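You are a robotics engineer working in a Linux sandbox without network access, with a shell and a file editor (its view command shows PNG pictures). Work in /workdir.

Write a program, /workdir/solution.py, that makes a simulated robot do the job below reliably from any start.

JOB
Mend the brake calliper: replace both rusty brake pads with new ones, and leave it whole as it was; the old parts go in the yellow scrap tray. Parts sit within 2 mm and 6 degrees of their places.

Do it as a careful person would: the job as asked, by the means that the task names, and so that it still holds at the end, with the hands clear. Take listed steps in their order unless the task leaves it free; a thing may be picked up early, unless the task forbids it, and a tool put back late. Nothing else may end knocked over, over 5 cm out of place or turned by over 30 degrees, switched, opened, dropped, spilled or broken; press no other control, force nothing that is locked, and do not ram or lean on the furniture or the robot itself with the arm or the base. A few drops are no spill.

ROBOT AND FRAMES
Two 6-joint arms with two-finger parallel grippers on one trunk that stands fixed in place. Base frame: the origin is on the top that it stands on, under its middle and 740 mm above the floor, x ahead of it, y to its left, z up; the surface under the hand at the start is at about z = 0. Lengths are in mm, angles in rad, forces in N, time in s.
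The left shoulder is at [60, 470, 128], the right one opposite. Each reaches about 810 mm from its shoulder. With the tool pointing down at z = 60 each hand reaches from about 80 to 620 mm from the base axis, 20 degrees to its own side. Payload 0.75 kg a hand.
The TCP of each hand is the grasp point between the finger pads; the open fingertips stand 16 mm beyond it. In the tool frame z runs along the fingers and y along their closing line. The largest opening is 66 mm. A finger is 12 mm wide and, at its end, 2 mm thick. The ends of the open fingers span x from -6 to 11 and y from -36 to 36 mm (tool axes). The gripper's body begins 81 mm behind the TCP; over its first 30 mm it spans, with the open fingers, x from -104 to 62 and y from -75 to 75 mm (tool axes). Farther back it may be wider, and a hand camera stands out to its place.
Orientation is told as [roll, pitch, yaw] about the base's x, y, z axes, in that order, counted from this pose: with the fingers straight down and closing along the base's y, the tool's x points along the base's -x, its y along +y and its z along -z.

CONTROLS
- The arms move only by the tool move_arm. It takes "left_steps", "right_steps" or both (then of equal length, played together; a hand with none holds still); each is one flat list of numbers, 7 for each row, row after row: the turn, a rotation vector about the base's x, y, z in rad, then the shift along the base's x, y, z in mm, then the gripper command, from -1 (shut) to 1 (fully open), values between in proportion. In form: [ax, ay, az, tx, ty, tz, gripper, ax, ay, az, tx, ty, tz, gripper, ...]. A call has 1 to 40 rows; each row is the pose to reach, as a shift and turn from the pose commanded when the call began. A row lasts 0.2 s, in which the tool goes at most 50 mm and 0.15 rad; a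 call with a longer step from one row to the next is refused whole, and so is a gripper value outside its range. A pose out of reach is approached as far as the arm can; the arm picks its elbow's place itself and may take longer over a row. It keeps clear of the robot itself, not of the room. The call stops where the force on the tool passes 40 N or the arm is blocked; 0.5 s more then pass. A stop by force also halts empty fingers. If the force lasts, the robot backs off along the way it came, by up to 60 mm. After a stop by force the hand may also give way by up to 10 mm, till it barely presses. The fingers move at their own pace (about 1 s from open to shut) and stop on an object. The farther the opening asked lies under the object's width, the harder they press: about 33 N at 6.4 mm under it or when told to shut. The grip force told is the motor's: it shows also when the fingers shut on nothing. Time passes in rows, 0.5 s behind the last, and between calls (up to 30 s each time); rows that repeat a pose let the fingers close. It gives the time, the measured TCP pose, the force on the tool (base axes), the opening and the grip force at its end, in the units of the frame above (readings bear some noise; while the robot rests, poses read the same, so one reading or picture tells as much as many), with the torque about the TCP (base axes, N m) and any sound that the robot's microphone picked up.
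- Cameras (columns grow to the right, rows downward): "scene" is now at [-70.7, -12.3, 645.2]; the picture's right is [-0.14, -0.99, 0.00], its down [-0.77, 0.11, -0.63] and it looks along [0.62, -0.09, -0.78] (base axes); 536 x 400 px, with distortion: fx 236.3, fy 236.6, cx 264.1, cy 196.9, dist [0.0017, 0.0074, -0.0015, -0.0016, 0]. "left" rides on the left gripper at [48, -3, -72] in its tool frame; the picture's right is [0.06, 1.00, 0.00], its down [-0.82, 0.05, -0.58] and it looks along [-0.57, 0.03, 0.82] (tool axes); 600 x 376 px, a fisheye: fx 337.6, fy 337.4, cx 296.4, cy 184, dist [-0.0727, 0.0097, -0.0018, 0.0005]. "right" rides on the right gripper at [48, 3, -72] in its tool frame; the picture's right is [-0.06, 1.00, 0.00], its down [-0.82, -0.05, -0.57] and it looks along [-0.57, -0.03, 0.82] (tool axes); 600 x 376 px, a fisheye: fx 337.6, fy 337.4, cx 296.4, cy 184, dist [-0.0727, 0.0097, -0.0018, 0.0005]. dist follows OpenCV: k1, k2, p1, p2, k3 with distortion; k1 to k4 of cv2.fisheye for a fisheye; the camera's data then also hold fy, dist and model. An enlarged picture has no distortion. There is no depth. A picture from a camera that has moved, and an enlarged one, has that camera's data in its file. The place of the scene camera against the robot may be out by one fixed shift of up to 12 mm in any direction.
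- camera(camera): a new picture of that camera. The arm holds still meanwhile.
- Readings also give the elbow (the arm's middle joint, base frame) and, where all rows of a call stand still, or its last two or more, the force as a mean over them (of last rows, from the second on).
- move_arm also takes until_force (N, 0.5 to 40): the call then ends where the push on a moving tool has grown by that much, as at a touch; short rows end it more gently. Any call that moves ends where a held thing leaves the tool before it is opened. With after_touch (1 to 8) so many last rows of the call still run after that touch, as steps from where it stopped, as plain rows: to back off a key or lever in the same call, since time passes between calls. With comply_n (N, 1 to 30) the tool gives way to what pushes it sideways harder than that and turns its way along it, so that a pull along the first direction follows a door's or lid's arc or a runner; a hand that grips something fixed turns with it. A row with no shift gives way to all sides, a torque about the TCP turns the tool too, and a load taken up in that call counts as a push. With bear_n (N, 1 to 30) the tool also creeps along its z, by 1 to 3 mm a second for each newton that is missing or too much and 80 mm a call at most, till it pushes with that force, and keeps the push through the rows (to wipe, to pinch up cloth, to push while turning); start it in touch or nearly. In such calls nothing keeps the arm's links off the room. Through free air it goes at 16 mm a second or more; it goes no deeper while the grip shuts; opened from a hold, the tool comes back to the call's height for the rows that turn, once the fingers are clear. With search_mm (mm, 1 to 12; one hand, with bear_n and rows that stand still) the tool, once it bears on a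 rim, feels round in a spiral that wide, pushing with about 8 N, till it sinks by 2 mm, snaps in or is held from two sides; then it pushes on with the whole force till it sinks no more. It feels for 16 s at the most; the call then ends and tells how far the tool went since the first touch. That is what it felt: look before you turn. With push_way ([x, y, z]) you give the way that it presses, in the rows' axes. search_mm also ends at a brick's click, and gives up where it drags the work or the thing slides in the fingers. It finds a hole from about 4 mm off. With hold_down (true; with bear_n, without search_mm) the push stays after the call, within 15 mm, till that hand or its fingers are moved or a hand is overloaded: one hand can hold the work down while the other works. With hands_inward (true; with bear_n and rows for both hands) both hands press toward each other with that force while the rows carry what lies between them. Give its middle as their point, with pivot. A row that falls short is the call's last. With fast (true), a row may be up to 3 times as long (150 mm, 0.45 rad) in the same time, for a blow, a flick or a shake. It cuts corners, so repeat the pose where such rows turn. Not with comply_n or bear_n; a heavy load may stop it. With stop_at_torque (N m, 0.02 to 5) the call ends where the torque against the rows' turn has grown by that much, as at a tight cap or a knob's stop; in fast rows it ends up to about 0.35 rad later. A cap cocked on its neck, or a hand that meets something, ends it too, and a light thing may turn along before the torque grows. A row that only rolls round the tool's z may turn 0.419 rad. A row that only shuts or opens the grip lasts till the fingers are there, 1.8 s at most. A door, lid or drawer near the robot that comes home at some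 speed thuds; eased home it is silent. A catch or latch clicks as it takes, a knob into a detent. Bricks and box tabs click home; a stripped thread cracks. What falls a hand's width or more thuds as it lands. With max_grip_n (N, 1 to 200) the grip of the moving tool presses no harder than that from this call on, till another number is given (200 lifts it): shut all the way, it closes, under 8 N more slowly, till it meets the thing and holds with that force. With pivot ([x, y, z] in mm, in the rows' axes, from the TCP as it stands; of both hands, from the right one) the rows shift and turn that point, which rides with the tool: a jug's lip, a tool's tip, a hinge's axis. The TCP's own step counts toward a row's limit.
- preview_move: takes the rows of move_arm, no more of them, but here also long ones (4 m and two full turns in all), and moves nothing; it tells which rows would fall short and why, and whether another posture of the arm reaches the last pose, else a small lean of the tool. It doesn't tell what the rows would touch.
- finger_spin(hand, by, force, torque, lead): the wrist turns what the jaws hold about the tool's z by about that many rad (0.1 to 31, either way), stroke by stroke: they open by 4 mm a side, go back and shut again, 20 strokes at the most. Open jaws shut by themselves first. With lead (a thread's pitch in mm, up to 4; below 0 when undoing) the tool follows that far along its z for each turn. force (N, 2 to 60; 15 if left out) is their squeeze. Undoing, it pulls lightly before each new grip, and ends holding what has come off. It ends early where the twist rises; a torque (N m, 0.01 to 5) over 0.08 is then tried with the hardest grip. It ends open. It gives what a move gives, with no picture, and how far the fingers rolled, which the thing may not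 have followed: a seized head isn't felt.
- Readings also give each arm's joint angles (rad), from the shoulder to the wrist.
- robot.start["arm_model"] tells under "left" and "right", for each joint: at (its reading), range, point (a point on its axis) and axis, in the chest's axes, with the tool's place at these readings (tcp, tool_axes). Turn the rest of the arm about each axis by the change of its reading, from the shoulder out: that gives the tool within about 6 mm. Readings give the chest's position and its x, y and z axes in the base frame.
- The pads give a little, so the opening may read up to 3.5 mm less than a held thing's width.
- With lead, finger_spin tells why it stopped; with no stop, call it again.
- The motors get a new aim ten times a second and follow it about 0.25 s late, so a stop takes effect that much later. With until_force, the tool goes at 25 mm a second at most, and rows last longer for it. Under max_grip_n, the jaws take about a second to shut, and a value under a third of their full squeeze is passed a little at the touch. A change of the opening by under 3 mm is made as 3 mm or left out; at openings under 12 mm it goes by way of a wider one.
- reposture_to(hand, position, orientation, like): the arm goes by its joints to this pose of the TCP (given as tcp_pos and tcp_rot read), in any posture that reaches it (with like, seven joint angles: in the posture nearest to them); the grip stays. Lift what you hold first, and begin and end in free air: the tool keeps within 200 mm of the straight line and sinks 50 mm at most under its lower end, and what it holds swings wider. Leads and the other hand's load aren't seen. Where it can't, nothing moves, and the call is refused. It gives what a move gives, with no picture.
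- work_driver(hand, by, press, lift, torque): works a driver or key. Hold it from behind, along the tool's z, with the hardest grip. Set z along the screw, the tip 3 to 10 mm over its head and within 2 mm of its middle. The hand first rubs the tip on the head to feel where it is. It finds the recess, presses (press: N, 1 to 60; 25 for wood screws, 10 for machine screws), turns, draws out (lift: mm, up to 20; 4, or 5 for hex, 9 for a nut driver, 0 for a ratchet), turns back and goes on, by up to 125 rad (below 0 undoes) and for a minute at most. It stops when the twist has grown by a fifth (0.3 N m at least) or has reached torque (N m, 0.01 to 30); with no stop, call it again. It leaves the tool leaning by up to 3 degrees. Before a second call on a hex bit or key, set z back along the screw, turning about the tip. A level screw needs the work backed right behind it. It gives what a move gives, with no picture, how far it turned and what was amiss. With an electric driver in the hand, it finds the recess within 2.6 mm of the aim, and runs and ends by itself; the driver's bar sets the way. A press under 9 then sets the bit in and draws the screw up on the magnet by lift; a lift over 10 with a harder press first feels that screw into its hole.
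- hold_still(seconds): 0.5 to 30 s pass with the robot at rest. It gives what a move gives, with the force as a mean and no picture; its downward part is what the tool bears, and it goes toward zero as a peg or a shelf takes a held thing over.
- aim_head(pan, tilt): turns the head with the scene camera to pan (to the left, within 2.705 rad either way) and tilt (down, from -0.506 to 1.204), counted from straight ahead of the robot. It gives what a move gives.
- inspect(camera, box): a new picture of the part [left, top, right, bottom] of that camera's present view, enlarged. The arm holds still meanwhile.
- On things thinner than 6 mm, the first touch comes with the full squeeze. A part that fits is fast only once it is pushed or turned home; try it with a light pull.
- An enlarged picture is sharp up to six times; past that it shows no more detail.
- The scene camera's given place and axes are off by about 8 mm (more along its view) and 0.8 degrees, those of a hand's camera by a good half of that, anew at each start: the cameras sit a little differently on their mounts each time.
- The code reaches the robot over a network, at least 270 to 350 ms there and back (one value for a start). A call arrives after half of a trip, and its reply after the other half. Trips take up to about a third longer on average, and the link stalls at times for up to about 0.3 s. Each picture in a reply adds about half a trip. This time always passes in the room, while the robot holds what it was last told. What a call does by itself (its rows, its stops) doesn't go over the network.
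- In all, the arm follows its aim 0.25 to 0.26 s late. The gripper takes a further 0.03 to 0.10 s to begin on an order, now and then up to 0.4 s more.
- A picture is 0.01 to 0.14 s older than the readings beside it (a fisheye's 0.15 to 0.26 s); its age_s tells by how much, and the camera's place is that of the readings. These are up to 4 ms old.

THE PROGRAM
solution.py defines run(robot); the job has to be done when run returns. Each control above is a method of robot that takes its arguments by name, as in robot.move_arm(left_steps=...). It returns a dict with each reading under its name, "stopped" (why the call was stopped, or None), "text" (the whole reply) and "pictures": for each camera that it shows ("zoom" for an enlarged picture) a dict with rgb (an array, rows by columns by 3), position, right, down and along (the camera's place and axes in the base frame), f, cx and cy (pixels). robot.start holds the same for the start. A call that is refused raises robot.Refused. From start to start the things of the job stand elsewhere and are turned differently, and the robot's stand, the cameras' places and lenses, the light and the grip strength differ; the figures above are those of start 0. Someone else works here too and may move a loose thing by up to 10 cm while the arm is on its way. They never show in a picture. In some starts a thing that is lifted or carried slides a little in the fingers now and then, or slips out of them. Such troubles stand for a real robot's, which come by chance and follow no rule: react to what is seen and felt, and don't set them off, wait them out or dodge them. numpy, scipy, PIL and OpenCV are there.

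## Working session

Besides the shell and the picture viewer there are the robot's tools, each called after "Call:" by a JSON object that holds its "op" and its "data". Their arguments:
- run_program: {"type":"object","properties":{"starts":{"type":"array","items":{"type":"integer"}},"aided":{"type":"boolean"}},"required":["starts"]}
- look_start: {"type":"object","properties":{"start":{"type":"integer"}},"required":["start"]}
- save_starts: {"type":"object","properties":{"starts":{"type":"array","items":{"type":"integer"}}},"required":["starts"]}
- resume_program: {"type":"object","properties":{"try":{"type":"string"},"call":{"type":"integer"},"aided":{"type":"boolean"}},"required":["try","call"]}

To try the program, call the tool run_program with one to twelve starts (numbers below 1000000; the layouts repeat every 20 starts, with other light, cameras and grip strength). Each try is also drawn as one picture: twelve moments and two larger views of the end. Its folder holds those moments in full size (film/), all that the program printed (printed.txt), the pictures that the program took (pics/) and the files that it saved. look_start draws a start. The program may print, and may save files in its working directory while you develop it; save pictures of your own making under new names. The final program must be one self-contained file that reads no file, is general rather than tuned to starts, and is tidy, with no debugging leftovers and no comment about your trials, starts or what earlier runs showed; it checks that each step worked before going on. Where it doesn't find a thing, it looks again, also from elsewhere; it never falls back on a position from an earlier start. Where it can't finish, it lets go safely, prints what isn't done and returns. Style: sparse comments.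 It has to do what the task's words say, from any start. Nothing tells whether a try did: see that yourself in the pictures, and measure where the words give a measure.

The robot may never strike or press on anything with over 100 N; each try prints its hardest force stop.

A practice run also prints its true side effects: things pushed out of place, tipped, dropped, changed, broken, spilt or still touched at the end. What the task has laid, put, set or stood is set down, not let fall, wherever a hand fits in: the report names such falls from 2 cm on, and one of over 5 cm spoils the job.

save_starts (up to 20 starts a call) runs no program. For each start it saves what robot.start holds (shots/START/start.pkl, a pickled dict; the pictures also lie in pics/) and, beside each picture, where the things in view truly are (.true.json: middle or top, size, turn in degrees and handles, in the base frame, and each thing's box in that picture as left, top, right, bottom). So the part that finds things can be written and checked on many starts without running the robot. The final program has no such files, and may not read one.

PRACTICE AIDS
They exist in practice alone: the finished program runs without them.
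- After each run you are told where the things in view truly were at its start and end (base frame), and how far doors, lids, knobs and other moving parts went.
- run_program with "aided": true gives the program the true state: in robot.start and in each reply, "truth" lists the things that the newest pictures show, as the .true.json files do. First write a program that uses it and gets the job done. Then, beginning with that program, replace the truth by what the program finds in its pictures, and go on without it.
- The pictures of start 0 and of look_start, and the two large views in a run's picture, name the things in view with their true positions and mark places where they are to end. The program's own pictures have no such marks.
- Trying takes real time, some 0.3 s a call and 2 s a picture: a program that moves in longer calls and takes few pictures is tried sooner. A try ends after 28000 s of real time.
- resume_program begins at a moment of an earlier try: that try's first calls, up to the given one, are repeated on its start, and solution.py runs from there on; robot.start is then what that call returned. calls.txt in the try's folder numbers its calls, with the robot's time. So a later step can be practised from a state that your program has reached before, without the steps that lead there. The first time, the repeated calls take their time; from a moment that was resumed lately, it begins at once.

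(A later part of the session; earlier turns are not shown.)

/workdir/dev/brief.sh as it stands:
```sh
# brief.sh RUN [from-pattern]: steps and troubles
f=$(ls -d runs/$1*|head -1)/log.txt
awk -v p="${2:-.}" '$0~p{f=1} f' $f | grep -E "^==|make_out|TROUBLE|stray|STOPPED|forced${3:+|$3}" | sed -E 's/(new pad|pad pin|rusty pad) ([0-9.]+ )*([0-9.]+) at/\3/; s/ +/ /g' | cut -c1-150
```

Call:
{"op": "run_program", "data": {"starts": [44,51,16,54]}}

```text
start 44: the program ran to its end; ended at 759 s after 468 calls; force stops 0; side effects: none; picture: runs/025_start44/film.png
truly, at the start (base frame, mm): new brake pad middle [296.0, -165.0, 31.0], turned 53.0 degrees; new brake pad middle [268.0, -203.0, 31.0], turned -127.0 degrees; pad pin middle [245.0, 23.0, 81.0], turned -90.0 degrees; rusty brake pad middle [245.0, 36.0, 66.0], turned 90.0 degrees; rusty brake pad middle [245.0, 24.0, 66.0], turned -90.0 degrees; yellow scrap tray top [225.0, 250.0, 4.0], turned -90.0 degrees; leaflet middle [501.0, -139.0, 133.0], turned -82.0 degrees; pad stand middle [282.0, -184.0, 10.0], turned -127.0 degrees; scrap tray middle [225.0, 250.0, 14.0], turned -90.0 degrees; pin rest middle [175.0, -156.0, 7.0], turned -90.0 degrees; slide guide middle [323.0, -500.0, 9.0], turned 0.0 degrees
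truly, at the end (base frame, mm): new brake pad middle [245.0, 36.0, 65.0], turned 90.0 degrees; new brake pad middle [273.0, -49.0, 11.0], turned -90.0 degrees; pad pin middle [180.0, -152.0, 16.0], turned -179.0 degrees; rusty brake pad middle [226.0, 271.0, 8.0], turned 90.0 degrees; rusty brake pad middle [224.0, 210.0, 8.0], turned 100.0 degrees; yellow scrap tray top [225.0, 250.0, 4.0], turned -90.0 degrees; roller weight middle [254.0, -516.0, 16.0], turned -180.0 degrees; roller weight middle [196.0, -516.0, 16.0], turned 0.0 degrees; slide guide middle [323.0, -500.0, 9.0], turned 0.0 degrees; roller weight middle [254.0, -560.0, 16.0], turned -180.0 degrees; roller weight middle [196.0, -560.0, 16.0], turned 0.0 degrees; roller board middle [225.0, -560.0, 4.0], turned -90.0 degrees; slide guide middle [323.0, -550.0, 9.0], turned 0.0 degrees; scrap tray middle [225.0, 250.0, 14.0], turned -90.0 degrees; roller weight middle [254.0, -604.0, 16.0], turned -180.0 degrees; roller weight middle [196.0, -604.0, 16.0], turned 0.0 degrees
!! belief shift rest 12 46 5 -12
   TROUBLE 54 the pin rest is not where it was 0.00 0.15
!! belief shift tray 81 68 84 -13
!! forced drop rusty pad 109 0.4 [236.1 163.9 145.8]
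   TROUBLE 109 the held thing left the tool 
!! belief shift tray 158 88 161 -6
!! belief shift stand 214 24 103 -15
   TROUBLE 217 the pad stand is not where it was 0.01 0.47
!! forced drop new pad 248 -0.09 [ 296.3 -161.2  140. ]
   TROUBLE 248 the held thing left the tool 
!! belief shift stand 323 63 219 8
   TROUBLE 326 the pad stand is not where it was 0.04 0.07
   TROUBLE 344 the pad stand is not where it was 0.47 0.45
   TROUBLE 360 the pad stand is not where it was 0.42 0.42
   TROUBLE 377 the pad stand is not where it was 0.43 0.44
   TROUBLE 393 the pad stand is not where it was 0.42 0.42
   TROUBLE 410 the pad stand is not where it was 0.42 0.42
   TROUBLE 433 the pad stand is not where it was 0.40 0.40
!! forced drop new pad 459 0.52 [258.8 -90.6 137.6]
   TROUBLE 459 the held thing left the tool 
   TROUBLE 459 the held thing left the tool 
Gave up: the held thing left the tool
   TROUBLE 462 the new pad is not where it was 0.03 0.01 0.00 0.00 0.01 0.00 0.01 0.07 0.00 0.00 0.00 0.02
Not done: new pads into the calliper, pin back home
calls 468 pictures 152

start 51: the program ran to its end; ended at 868 s after 547 calls; force stops 0; side effects: bp worn0 was dropped, not set down; picture: runs/025_start51/film.png
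truly, at the start (base frame, mm): new brake pad middle [368.0, -190.0, 31.0], turned 98.0 degrees; new brake pad middle [374.0, -237.0, 31.0], turned -82.0 degrees; pad pin middle [345.0, 23.0, 81.0], turned -90.0 degrees; rusty brake pad middle [345.0, 36.0, 66.0], turned 90.0 degrees; rusty brake pad middle [345.0, 24.0, 66.0], turned -90.0 degrees; yellow scrap tray top [325.0, 250.0, 4.0], turned -90.0 degrees; pin rest middle [275.0, -156.0, 7.0], turned -90.0 degrees; pad stand middle [371.0, -214.0, 10.0], turned -82.0 degrees; leaflet middle [568.0, -98.0, 133.0], turned -89.0 degrees; scrap tray middle [325.0, 250.0, 14.0], turned -90.0 degrees; roller weight middle [297.0, -516.0, 16.0], turned 0.0 degrees; roller weight middle [354.0, -516.0, 16.0], turned -180.0 degrees
truly, at the end (base frame, mm): new brake pad middle [345.0, 36.0, 66.0], turned 90.0 degrees; new brake pad middle [345.0, 24.0, 66.0], turned -90.0 degrees; pad pin middle [345.0, 23.0, 81.0], turned 1.0 degrees; rusty brake pad middle [323.0, 188.0, 19.0], turned 116.0 degrees; rusty brake pad middle [324.0, 227.0, 15.0], turned -84.0 degrees; yellow scrap tray top [325.0, 250.0, 4.0], turned -90.0 degrees; roller weight middle [297.0, -516.0, 16.0], turned 0.0 degrees; roller weight middle [297.0, -560.0, 16.0], turned 0.0 degrees; roller weight middle [354.0, -516.0, 16.0], turned -180.0 degrees; roller board middle [325.0, -560.0, 4.0], turned -90.0 degrees; roller weight middle [354.0, -560.0, 16.0], turned -180.0 degrees; roller weight middle [297.0, -604.0, 16.0], turned 0.0 degrees; scrap tray middle [325.0, 250.0, 14.0], turned -90.0 degrees; slide guide middle [424.0, -500.0, 9.0], turned 0.0 degrees; roller weight middle [354.0, -604.0, 16.0], turned -180.0 degrees; slide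 guide middle [424.0, -550.0, 9.0], turned 0.0 degrees
!! belief shift rest 12 78 288 4
   TROUBLE 58 the pin rest is not where it was 0.00 0.31
!! belief shift tray 80 56 258 -14
!! forced drop rusty pad 113 0.73 [333.1 184.7 152.1]
   TROUBLE 113 the held thing left the tool 
!! belief shift tray 118 28 71 -1
!! belief shift stand 164 56 313 -9
   TROUBLE 167 the pad stand is not where it was 0.02 0.16
!! forced drop new pad 202 0.72 [359.7 -23.5 135.1]
   TROUBLE 202 the held thing left the tool 
   TROUBLE 303 the new pad does not go into its seat 0.72 0.36 0.52 0.18
!! forced drop new pad 331 0.41 [352.7  39.1 140.3]
   TROUBLE 331 the held thing left the tool 
!! belief shift stand 405 15 184 12
!! belief shift rest 464 57 326 -13
   TROUBLE 467 the pin rest is not where it was 0.00 0.01
Done.
calls 547 pictures 150

start 16: the program ran to its end; ended at 1127 s after 678 calls; force stops 0; side effects: none; picture: runs/025_start16/film.png
truly, at the start (base frame, mm): new brake pad middle [169.0, -279.0, 31.0], turned 122.0 degrees; new brake pad middle [194.0, -319.0, 31.0], turned -58.0 degrees; pad pin middle [145.0, -77.0, 81.0], turned -90.0 degrees; rusty brake pad middle [145.0, -64.0, 66.0], turned 90.0 degrees; rusty brake pad middle [145.0, -76.0, 66.0], turned -90.0 degrees; yellow scrap tray top [125.0, 150.0, 4.0], turned -90.0 degrees; pad stand middle [181.0, -299.0, 10.0], turned -58.0 degrees; spring bolt middle [175.0, 635.0, 15.0], turned -90.0 degrees; slide guide middle [224.0, -600.0, 9.0], turned 0.0 degrees; spring bolt middle [135.0, 635.0, 15.0], turned -90.0 degrees; roller weight middle [154.0, -616.0, 16.0], turned -180.0 degrees; pin rest middle [75.0, -256.0, 7.0], turned -90.0 degrees; bolt block middle [115.0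, 635.0, 8.0], turned -90.0 degrees; spring bolt middle [95.0, 635.0, 15.0], turned -90.0 degrees; slide guide middle [224.0, -650.0, 9.0], turned 0.0 degrees; roller weight middle [97.0, -616.0, 16.0], turned 0.0 degrees
truly, at the end (base frame, mm): new brake pad middle [146.0, -64.0, 66.0], turned 90.0 degrees; new brake pad middle [145.0, -76.0, 66.0], turned -90.0 degrees; pad pin middle [145.0, -77.0, 81.0], turned 65.0 degrees; rusty brake pad middle [122.0, 194.0, 8.0], turned 122.0 degrees; rusty brake pad middle [128.0, 132.0, 8.0], turned -122.0 degrees; yellow scrap tray top [124.0, 163.0, 4.0], turned -85.0 degrees; pad stand middle [181.0, -299.0, 10.0], turned -57.0 degrees; slide guide middle [224.0, -600.0, 9.0], turned 0.0 degrees; roller weight middle [154.0, -616.0, 16.0], turned -180.0 degrees; pin rest middle [78.0, -255.0, 7.0], turned -89.0 degrees; roller weight middle [97.0, -616.0, 16.0], turned 0.0 degrees; slide guide middle [224.0, -650.0, 9.0], turned 0.0 degrees; bolt block middle [115.0, 635.0, 8.0], turned -90.0 degrees; roller weight middle [154.0, -660.0, 16.0], turned -180.0 degrees; roller board middle [125.0, -660.0, 4.0], turned -90.0 degrees; slide guide middle [224.0, -700.0, 9.0], turned 0.0 degrees
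!! belief shift rest 12 40 128 -15
!! belief shift tray 70 53 38 2
!! forced drop rusty pad 111 0.24 [157.1   0.9 146.3]
   TROUBLE 111 the held thing left the tool 
   TROUBLE 209 the left hand could not be lined up 0.63
!! belief shift tray 268 70 234 17
!! belief shift stand 307 72 343 -4
   TROUBLE 310 the pad stand is not where it was 0.03 0.09
!! forced drop new pad 331 0.41 [ 159.  -192.6  136.8]
   TROUBLE 331 the held thing left the tool 
!! belief shift stand 496 38 308 3
!! forced drop new pad 519 0.25 [ 185.1 -261.8  135.5]
   TROUBLE 519 the held thing left the tool 
!! belief shift rest 586 88 335 -16
   TROUBLE 589 the pin rest is not where it was 0.07 0.08
   TROUBLE 597 the pad pin is not where it was 0.09 0.09 0.09 0.05 0.04
Done.
calls 676 pictures 189

start 54: the program ran to its end; ended at 1117 s after 633 calls; force stops 0; side effects: none; picture: runs/025_start54/film.png
truly, at the start (base frame, mm): new brake pad middle [286.0, -48.0, 31.0], turned 102.0 degrees; new brake pad middle [296.0, -95.0, 31.0], turned -78.0 degrees; pad pin middle [245.0, 73.0, 81.0], turned -90.0 degrees; rusty brake pad middle [245.0, 86.0, 66.0], turned 90.0 degrees; rusty brake pad middle [245.0, 74.0, 66.0], turned -90.0 degrees; yellow scrap tray top [225.0, 300.0, 4.0], turned -90.0 degrees; leaflet middle [464.0, -40.0, 133.0], turned -95.0 degrees; pad stand middle [291.0, -71.0, 10.0], turned -78.0 degrees; pin rest middle [175.0, -106.0, 7.0], turned -90.0 degrees; scrap tray middle [225.0, 300.0, 14.0], turned -90.0 degrees
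truly, at the end (base frame, mm): new brake pad middle [92.0, -8.0, 4.0], turned 13.0 degrees; new brake pad middle [296.0, -95.0, 31.0], turned -77.0 degrees; pad pin middle [178.0, -100.0, 16.0], turned -178.0 degrees; rusty brake pad middle [228.0, 297.0, 8.0], turned -94.0 degrees; rusty brake pad middle [226.0, 213.0, 20.0], turned -91.0 degrees; yellow scrap tray top [228.0, 274.0, 4.0], turned -89.0 degrees; roller weight middle [254.0, -466.0, 16.0], turned -180.0 degrees; roller weight middle [196.0, -466.0, 16.0], turned 0.0 degrees; roller weight middle [254.0, -510.0, 16.0], turned -180.0 degrees; roller weight middle [196.0, -510.0, 16.0], turned 0.0 degrees; slide guide middle [323.0, -450.0, 9.0], turned 0.0 degrees; roller board middle [225.0, -510.0, 4.0], turned -90.0 degrees; slide guide middle [323.0, -500.0, 9.0], turned 0.0 degrees; roller weight middle [254.0, -554.0, 16.0], turned -180.0 degrees; roller weight middle [196.0, -554.0, 16.0], turned 0.0 degrees; scrap tray middle [228.0, 274.0, 14.0], turned -89.0 degrees
!! belief shift rest 12 59 335 8
   TROUBLE 68 the pin rest is not where it was 0.00 0.20
!! belief shift tray 96 26 348 -4
!! forced drop rusty pad 122 0.76 [251.3 275.4 149.6]
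   TROUBLE 122 the held thing left the tool 
   TROUBLE 171 the rusty pad is not where it was 0.26 0.27 0.19 0.49 0.05 0.09 0.03 0.10 0.02 0.08 0.05 0.11
!! belief shift tray 188 25 182 13
!! belief shift stand 234 28 338 -6
!! forced drop new pad 264 0.16 [273.7 -27.  138.6]
   TROUBLE 264 the held thing left the tool 
   TROUBLE 540 the new pad could not be picked up 0.74
   TROUBLE 621 the new pad cannot be got at 0.09 0.09 0.01 0.05 0.12 0.00 0.00 0.05 0.16 0.04 0.00 0.08
   TROUBLE 623 the new pad cannot be got at 
   TROUBLE 625 the new pad cannot be got at 
   TROUBLE 627 the new pad cannot be got at 
   TROUBLE 629 the new pad cannot be got at 
   TROUBLE 631 the new pad cannot be got at 
   TROUBLE 631 the new pad cannot be got at 
Gave up: the new pad cannot be got at
Not done: new pads into the calliper, pin back home
calls 633 pictures 172
```

```bash
cd /workdir && awk '$1>=323 && $1<=362' runs/025_start44/log.txt | grep -v push | sed -E 's/(new pad|pad pin|rusty pad) ([0-9.]+ )*([0-9.]+) at/\3/; s/ +/ /g' | cut -c1-130 | head -24; bash dev/brief.sh 025_start54 "forced drop" | cut -c1-130 | head -70; python3 dev/show.py 025_start44 3 0.7 217,344,360
```

```text
 323 r calliper True 0.63 tip [ -0.8 13.5 109.9] F [ 0.2 -0.3 -4. ] w 31.5
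 323 0.70 [-0.4 11. 40.9] [ 0.1 4. -179.9]
 326 r pad stand False 0.04 0.07 tip [ 0.7 25.2 92.9] F [-0.2 0.9 3.1] w 31.5
 331 spot pad stand True [ 276.8 -180.1 -0. ] [ 0. 0. 144.7] [0.68, 0.25, 0.36, 0.09]
 333 r pad stand True 0.13 0.55 tip [ 8.1 21.5 98.9] F [-0.6 0.4 2.3] w 31.5
 333 0.82 [-0.7 30.1 8.7] [ 0.4 -3.1 179.3]
 335 r pad stand True 0.62 tip [-0.5 26.3 94.5] F [1.9 5. 0.9] w 31.5
 335 0.83 [-0.7 30.3 8.9] [ 0.5 -3.3 179.3]
 337 r pad stand True 0.58 0.58 tip [-0.6 28.8 67.1] F [-0.4 1. 3.4] w 31.5
 337 0.83 [-0.7 30.2 8.7] [ 0.6 -3.4 179.3]
 344 r pad stand False 0.47 0.45 tip [-0.3 27.8 45.3] F [ 2.6 3.2 -1.1] w 31.5
 349 spot pad stand True [ 277.4 -179.3 0. ] [ 0. 0. 144.5] [0.85, 0.24, 0.3, 0.09]
 351 r pad stand True 0.05 0.65 tip [ 7.4 18.8 104.2] F [0.7 0.9 2.4] w 31.5
 351 0.81 [-0.8 30.1 8.4] [ 0.5 -3.2 179.3]
 353 r pad stand True 0.61 tip [ 0.9 26.2 95.7] F [ 3.2 6.4 -0.4] w 31.5
 353 0.82 [-0.8 29.9 8.1] [ 0.5 -3.2 179.3]
 355 r pad stand True 0.57 0.57 tip [-0.5 27.5 66.5] F [-0.6 2.1 2.5] w 31.5
 355 0.83 [-0.6 29.8 8.1] [ 0.5 -3.3 179.3]
 360 r pad stand False 0.42 0.42 tip [-1.1 27.1 45. ] F [ 2.6 0.2 -3.4] w 31.5
!! forced drop rusty pad 122 0.76 [251.3 275.4 149.6]
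 TROUBLE 122 the held thing left the tool 
== recover 122
== scrap 125
 129 make_out left rusty pad [235.1 213.2 0. ] True [235.1 236.3 15.1] [ -0.1 -67. 167. ] None [0.56, 0.82]
 129 make_out left rusty pad [251.6 273.4 0. ] True [235.1 236.3 15.1] [ -0.1 -67. 167. ] None [0.56, 0.82]
== pick_up 129
 stray grasp 20 [235.1 206.6 39.5] [12. -0.1 -0.1] room 14.8
== lay 169
 TROUBLE 171 the rusty pad is not where it was 0.26 0.27 0.19 0.49 0.05 0.09 0.03 0.10 0.02 0.08 0.05 0.11
== recover 171
== scrap 174
== lay 176
 188 make_out left rusty pad [226.5 286.5 0. ] True [226. 266.2 13.8] [-106.6 -1.5 0.2] scrap tray [0.72, 0.76]
== scrap 188
== lay 218
 234 make_out left rusty pad [225.9 221.3 0. ] True [222.2 228.3 7.7] [63.9 -0.8 -0.7] scrap tray [0.67, 0.67]
== fit_pad 234
!! forced drop new pad 264 0.16 [273.7 -27. 138.6]
 TROUBLE 264 the held thing left the tool 
== recover 264
== fit_pad 268
 270 make_out right new pad [274.3 -28.4 0. ] True [279. -9.5 9.1] [ -9. 77.8 -149.7] None [0.86, 0.86]
== pick_up 270
 stray grasp 20 [286.7 -43.3 27.2] [-0. 0.3 12.6] room 12.0
== straighten 312
== lay 323
 336 make_out right new pad [121. -29.2 0. ] True [122.1 -34.6 -7.2] [ -1. -117.2 -136.5] None [0.5, 0.5]
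== pick_up 336
 stray grasp 28 [144.3 -20.2 -7.3] [ 6.9 6.8 -90.3] room -3.4
== lay 375
 390 make_out right new pad [121.1 -6.3 0. ] True [145.6 -6.7 0.4] [ 69.4 -68.3 -70.5] None [0.65, 0.69]
== pick_up 390
 stray grasp 28 [130.6 -28.7 -2. ] [ -4.7 36.7 -165. ] room 2.7
== lay 432
 446 make_out right new pad [121.8 -3.3 0. ] True [93.9 -4.9 0.7] [68.6 69.6 71.7] None [0.67, 0.67]
== pick_up 446
 stray grasp 20 [134.9 -3.6 -0.9] [ 18.5 21.7 101.7] room -3.4
== straighten 478
== lay 492
 507 make_out right new pad [123.7 16.4 0. ] True [122.1 18.8 -0.2] [82.6 0.8 1.7] None [0.6, 0.66]
== pick_up 507
 stray grasp 28 [144.4 4.8 -0.3] [ 3.4 15.3 90.3] room 1.7
 TROUBLE 540 the new pad could not be picked up 0.74
== recover 540
== fit_pad 543
== lay 543
 557 make_out right new pad [122.7 -1. 0. ] True [146.3 -1.8 2.1] [ 69.7 -68. -70.3] None [0.67, 0.7]
== pick_up 557
 stray grasp 28 [131.4 -23.9 -0.4] [ -4.8 36.6 -164.6] room 3.9
== lay 595
 621 make_out right new pad [123.4 -8.5 0. ] True [ 62.7 -13.8 3.5] [67.7 67.8 72.3] None [0.44, 0.45]
== pick_up 621
 TROUBLE 621 the new pad cannot be got at 0.09 0.09 0.01 0.05 0.12 0.00 0.00 0.05 0.16 0.04 0.00 0.08
== recover 621
== fit_pad 623
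== pick_up 623
 TROUBLE 623 the new pad cannot be got at 
== recover 623
== fit_pad 625
== pick_up 625
 TROUBLE 625 the new pad cannot be got at 
== recover 625
== fit_pad 627
== pick_up 627
 TROUBLE 627 the new pad cannot be got at 
== recover 627
== fit_pad 629
== pick_up 629
 TROUBLE 629 the new pad cannot be got at 
```

View /tmp/m.png

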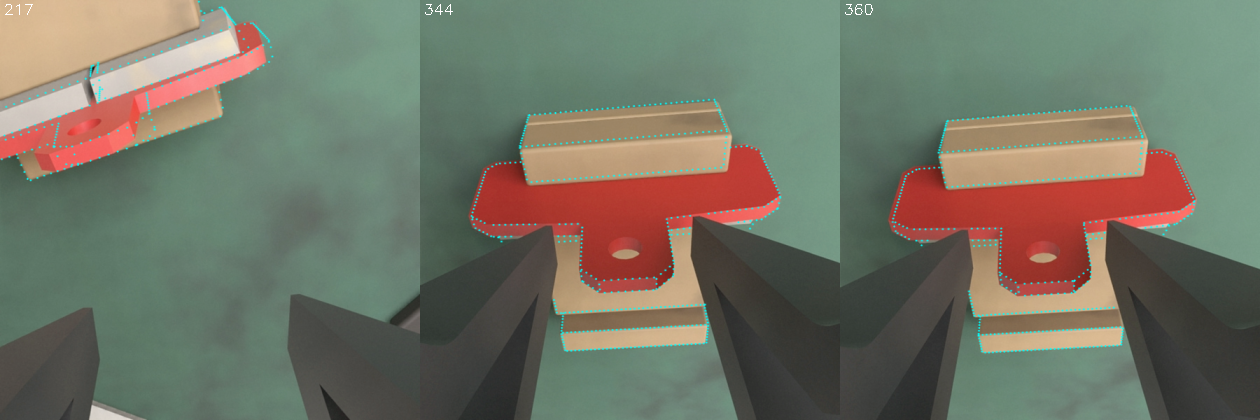

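```bash
cd /workdir && ls src dev && wc -l src/* && cat dev/build.py && cat src/50_bench.py
```

```text
dev:
S.py
ba.py
brief.sh
build.py
cal0.pkl
cal1.pkl
cal2.pkl
calib.py
calib1.py
calib2.py
colstat.py
debug.py
geo.py
kin.py
lib0.py
log.py
model.py
mont.py
pcal.py
pinset.py
poses_c.pkl
show.py
sights.py
slides.py
sub.py
sysid.py
sysid2.py
t1.py
t10.py
t11.py
t12.py
t13.py
t14.py
t2.py
t20.py
t21.py
t22.py
t23.py
t24.py
t25.py
t26.py
t27.py
t28.py
t3.py
t4.py
t5.py
t6.py
t7.py
t8.py
t9.py
t_cal.pkl
t_cal.py
t_err.py
t_find.py
t_finger.py
t_finger2.py
t_finger3.py
t_lay.py
t_play.py
t_rest.py
t_spot.py

src:
10_geometry.py
20_models.py
30_vision.py
40_arm.py
50_bench.py
60_job.py
  140 src/10_geometry.py
   73 src/20_models.py
  257 src/30_vision.py
  201 src/40_arm.py
  167 src/50_bench.py
  560 src/60_job.py
 1398 total
import glob,sys
s=''.join(open(f).read() for f in sorted(glob.glob('/workdir/src/*.py')))
if 'clean' not in sys.argv: s+=f"\n_DROPS = {sys.argv[1] if len(sys.argv)>1 else '{}'}\n"+open('/workdir/dev/debug.py').read()
open('/workdir/solution.py','w').write(s)
compile(s,'solution.py','exec'); print(len(s.splitlines()),'lines')
# ---------------------------------------------------------------- what is where

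class Thing:
    def __init__(self, name, body, colour, on=None, at=None):
        self.name, self.body, self.colour, self.on, self.at = name, body, colour, on, at
        self.last, self.tried = None, []

    @property
    def known(self):
        return self.on.known if isinstance(self.on, Thing) else self.at is not None

    @property
    def pose(self):
        return self.at if self.on is None else self.on.pose @ self.at

    def put(self, on, pose):
        self.on, self.at = on, pose if on is None else inv(on.pose) @ pose

    def lose(self):
        self.last, self.on, self.at = self.pose, None, None

    def corners(self):
        return apply(self.pose, self.body.corners)


class Bench:
    """Keeps the things' places and the arms' joint offsets in one Kalman filter."""

    def __init__(self, robot):
        self.robot, self.head = robot, Head(robot)
        self.left, self.right = self.arms = Arm(robot, 'left'), Arm(robot, 'right')
        self.tray, self.calliper = Thing('scrap tray', TRAY, YELLOW), Thing('calliper', CALLIPER, GOLD)
        self.stand, self.rest = Thing('pad stand', STAND, WOOD), Thing('pin rest', REST, WOOD)
        self.pin = Thing('pad pin', PIN, STEEL, self.calliper, PIN_SEAT)
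        self.old = [Thing('rusty pad', OLD_PAD, RUST, self.calliper, T) for T in PAD_SEATS]
        self.new = [Thing('new pad', NEW_PAD, RED, self.stand, T) for T in STAND_SLOTS]
        self.fixtures, self.parts = [self.tray, self.calliper, self.stand, self.rest], [self.pin, *self.old, *self.new]
        self.slots = {item: slice(6 * k, 6 * k + 6) for k, item in enumerate([*self.arms, self.head, *self.fixtures])}
        self.covariance = np.diag(np.r_[np.tile(rad([1, 1, 1, 2.5, 2.5, 2.5]), 2), 15, 15, np.zeros(28)] ** 2)
        self.last_seen_from = {arm: arm.q for arm in self.arms}

    def carried(self, holder):
        return [part for part in self.parts if part.on is holder]

    def scene(self, pic, without=()):
        bodies = [(t.body, t.pose) for t in self.fixtures + self.parts if t.known and t not in without]
        bodies += [(finger_model(arm.opening, MASK), arm.pose) for arm in self.arms]
        return [(body, inv(pic.pose) @ pose) for body, pose in bodies]

    def obstacles(self, part):
        return [(t.body, t.pose) for t in self.fixtures + self.parts if t.known and t is not part]

    def room(self, hand, pose, part):
        """How far a hand model keeps off the bench and all on it but the part."""
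        return min(min(body.gap(apply(inv(T) @ pose, hand.points)), hand.gap(apply(inv(pose) @ T, body.points[::5])))
                   for body, T in [(BENCH, np.eye(4)), *self.obstacles(part)])

    def whole(self, thing):
        """What to look for: the stand is sought together with its pads."""
        parts = self.carried(thing) if thing is self.stand else []
        solids = [(apply(t.at, points), colour) for t in parts for points, colour in t.body.shape]
        return [thing, *parts], Body(thing.body.shape + solids) if parts else thing.body

    def place(self, thing, pose, by_head=False):
        """Start afresh with a fixture; a place from the head camera shares that camera's error."""
        thing.put(None, pose)
        k, head, C = self.slots[thing], self.slots[self.head], self.covariance
        C[k] = C[head] * by_head
        C[:, k] = C[:, head] * by_head
        C[k, k] += np.diag([6 if by_head else 30] * 2 + [1.5, 0.002, 0.002, 0.15]) ** 2

    def spot(self, eye, thing):
        """Search a camera's view for a fixture."""
        (group, body), overview = self.whole(thing), eye.look()
        others = self.scene(overview, group)
        found = [search_level(overview, body, pose, rad(np.arange(0, 360, 30)), others)
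                 for pose in blobs(overview, body, thing.colour, others)]
        for _, pose in sorted(found, key=lambda f: -f[0])[:3]:
            pic = eye.look(apply(pose, body.middle + 1.6 * (body.corners - body.middle)))
            others, fits = self.scene(pic, group), []
            for quarter in range(4):
                score, T = search_level(pic, body, pose, rad(np.arange(-40, 41, 10) + 90 * quarter), others, 14)
                T, share, _ = fit(pic, body, inv(pic.pose) @ T, others, (8, 6, 4, 2.5, 1.5), (15, 0.05))
                fits.append((share + score, share, T))
            _, share, T = max(fits, key=lambda f: f[0])
            if share > 0.55:
                middle = on_level(pic, apply(T, body.middle), body.middle[2])
                self.place(thing, shift(middle) @ turn(Z * heading(pic.pose @ T)) @ shift(-body.middle), eye is self.head)
                return True
        return False

    def update(self, arm, pic, thing, seen, noise):
        a, t = self.slots[arm], self.slots[thing]
        self.covariance[a, a] += np.diag((0.006 * (arm.q - self.last_seen_from[arm])) ** 2 + 0.001 ** 2)
        self.last_seen_from[arm] = arm.q

        def miss(x):
            expected = inv(arm.camera(arm.bias + x[a]) @ pic.aim) @ nudge(thing.pose, x[t])
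            return offset(np.eye(4), inv(expected @ centred) @ seen @ centred)

        centred = shift(self.whole(thing)[1].middle)
        x, noise = np.zeros(len(self.covariance)), 4 * noise + np.diag(np.repeat([0.2, 0.003], 3) ** 2)
        for _ in range(2):
            r, H = miss(x), np.zeros((6, len(x)))
            for k in np.r_[a, t]:
                H[:, k] = (r - miss(x + 1e-5 * np.eye(len(x))[k])) / 1e-5
            gain = self.covariance @ H.T @ inv(H @ self.covariance @ H.T + noise)
            x = gain @ (r + H @ x)
        self.covariance -= gain @ H @ self.covariance
        for item, k in self.slots.items():
            if isinstance(item, Arm):
                item.bias = item.bias + x[k]
            elif item.at is not None:
                item.at = nudge(item.at, x[k])
        pic.pose = arm.camera(arm.bias) @ pic.aim

    def track(self, arm, pic, thing, least=0.48):
        """Refit a fixture in a hand's picture; False if it isn't about where it was."""
        group, body = self.whole(thing)
        others, expected = self.scene(pic, group), inv(pic.pose) @ thing.pose
        T, share, noise = fit(pic, body, expected, others, (3, 2, 1.2, 0.7, 0.5), (5, 0.04))
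        if share < 0.6:
            wide = search(pic, body, expected, others, 25)[0]
            wide = fit(pic, body, wide, others, (10, 7, 5, 3, 2, 1.2, 0.7, 0.5), (15, 0.08))
            T, share, noise = max((T, share, noise), (wide[0], wide[1] - 0.03, wide[2]), key=lambda f: f[1])
        if share < (0.38 if thing is self.calliper else least):
            return False
        if thing is not self.calliper and norm(offset(expected, T)[:3]) > 4:
            self.place(thing, thing.pose)
        self.update(arm, pic, thing, T, noise)
        return True

    def measure(self, pic, part, pose, guesses):
        """The refitted pose of a pad or the pin, from where it was or else from the guesses."""
        others, expected = self.scene(pic, [part, self.tray]), inv(pic.pose) @ pose
        sight, best = unit(apply(expected, part.body.middle)), (expected, 0.0)
        for depth in (0, -3, 3) if part is self.pin else (0,):
            T, share, _ = fit(pic, part.body, shift(sight * depth) @ expected, others, (3, 2, 1.2, 0.7, 0.5), (3, 0.05))
            best = max(best, (T, share - 0.01 * abs(depth)), key=lambda f: f[1])
        for guess in (pose, *guesses):
            if best[1] < 0.6:
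                T = search(pic, part.body, inv(pic.pose) @ guess, others, 12, steps=17)[0]
                T, share, _ = fit(pic, part.body, T, others, (6, 4, 3, 2, 1.2, 0.7, 0.5), (8, 0.2))
                best = max(best, (T, share - 0.1), key=lambda f: f[1])
        still = part is not self.pin and norm(offset(expected, best[0])[:3]) < 2
        return pic.pose @ best[0] if best[1] > (0.32 if still else 0.42) else None

    def sight(self, pic, part, place):
        """The pose of a part that lies anyhow near a place, or None."""
        if part is self.pin:
            step, spread, tilts = 10, (4, 0.03), [turn(X * -0.08) @ turn(Y * np.pi / 6)]
        else:
            step, spread, tilts = 20, (15, 0.3), [turn(X * a) for a in rad([90, -90, 50, -50, 125, -125, 0])]
        attitudes = [turn(Z * yaw) @ T @ shift(-part.body.middle) for yaw in rad(np.arange(0, 360, step)) for T in tilts]
        others, fits = self.scene(pic, [part, self.tray]), [(0, 0, None)]
        for trace in [p for p in traces(pic, part.colour, others) if norm((p - place)[:2]) < 110][:3]:
            found = [search(pic, part.body, inv(pic.pose) @ shift(trace) @ T, others, 30, 32, 25) for T in attitudes]
            for T, _ in sorted(found, key=lambda f: -f[1])[:len(found) // 6]:
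                T, share, _ = fit(pic, part.body, T, others, (8, 6, 4, 3, 2, 1.2, 0.7, 0.5), spread)
                shown = pic.inside(pic.project(apply(T, outline(part.body, T, others)[0]))).sum()
                share *= min(2 * shown / max(len(outline(part.body, T, ())[0]), 1), 1)
                colour = search(pic, part.body, T, others, 1, steps=3)[1]
                fits.append((share + (glint(pic, T) if part is self.pin else colour), share, pic.pose @ T))
        score, share, pose = max(fits, key=lambda f: f[0])
        return pose if share > 0.42 and score > 0.7 else None
```

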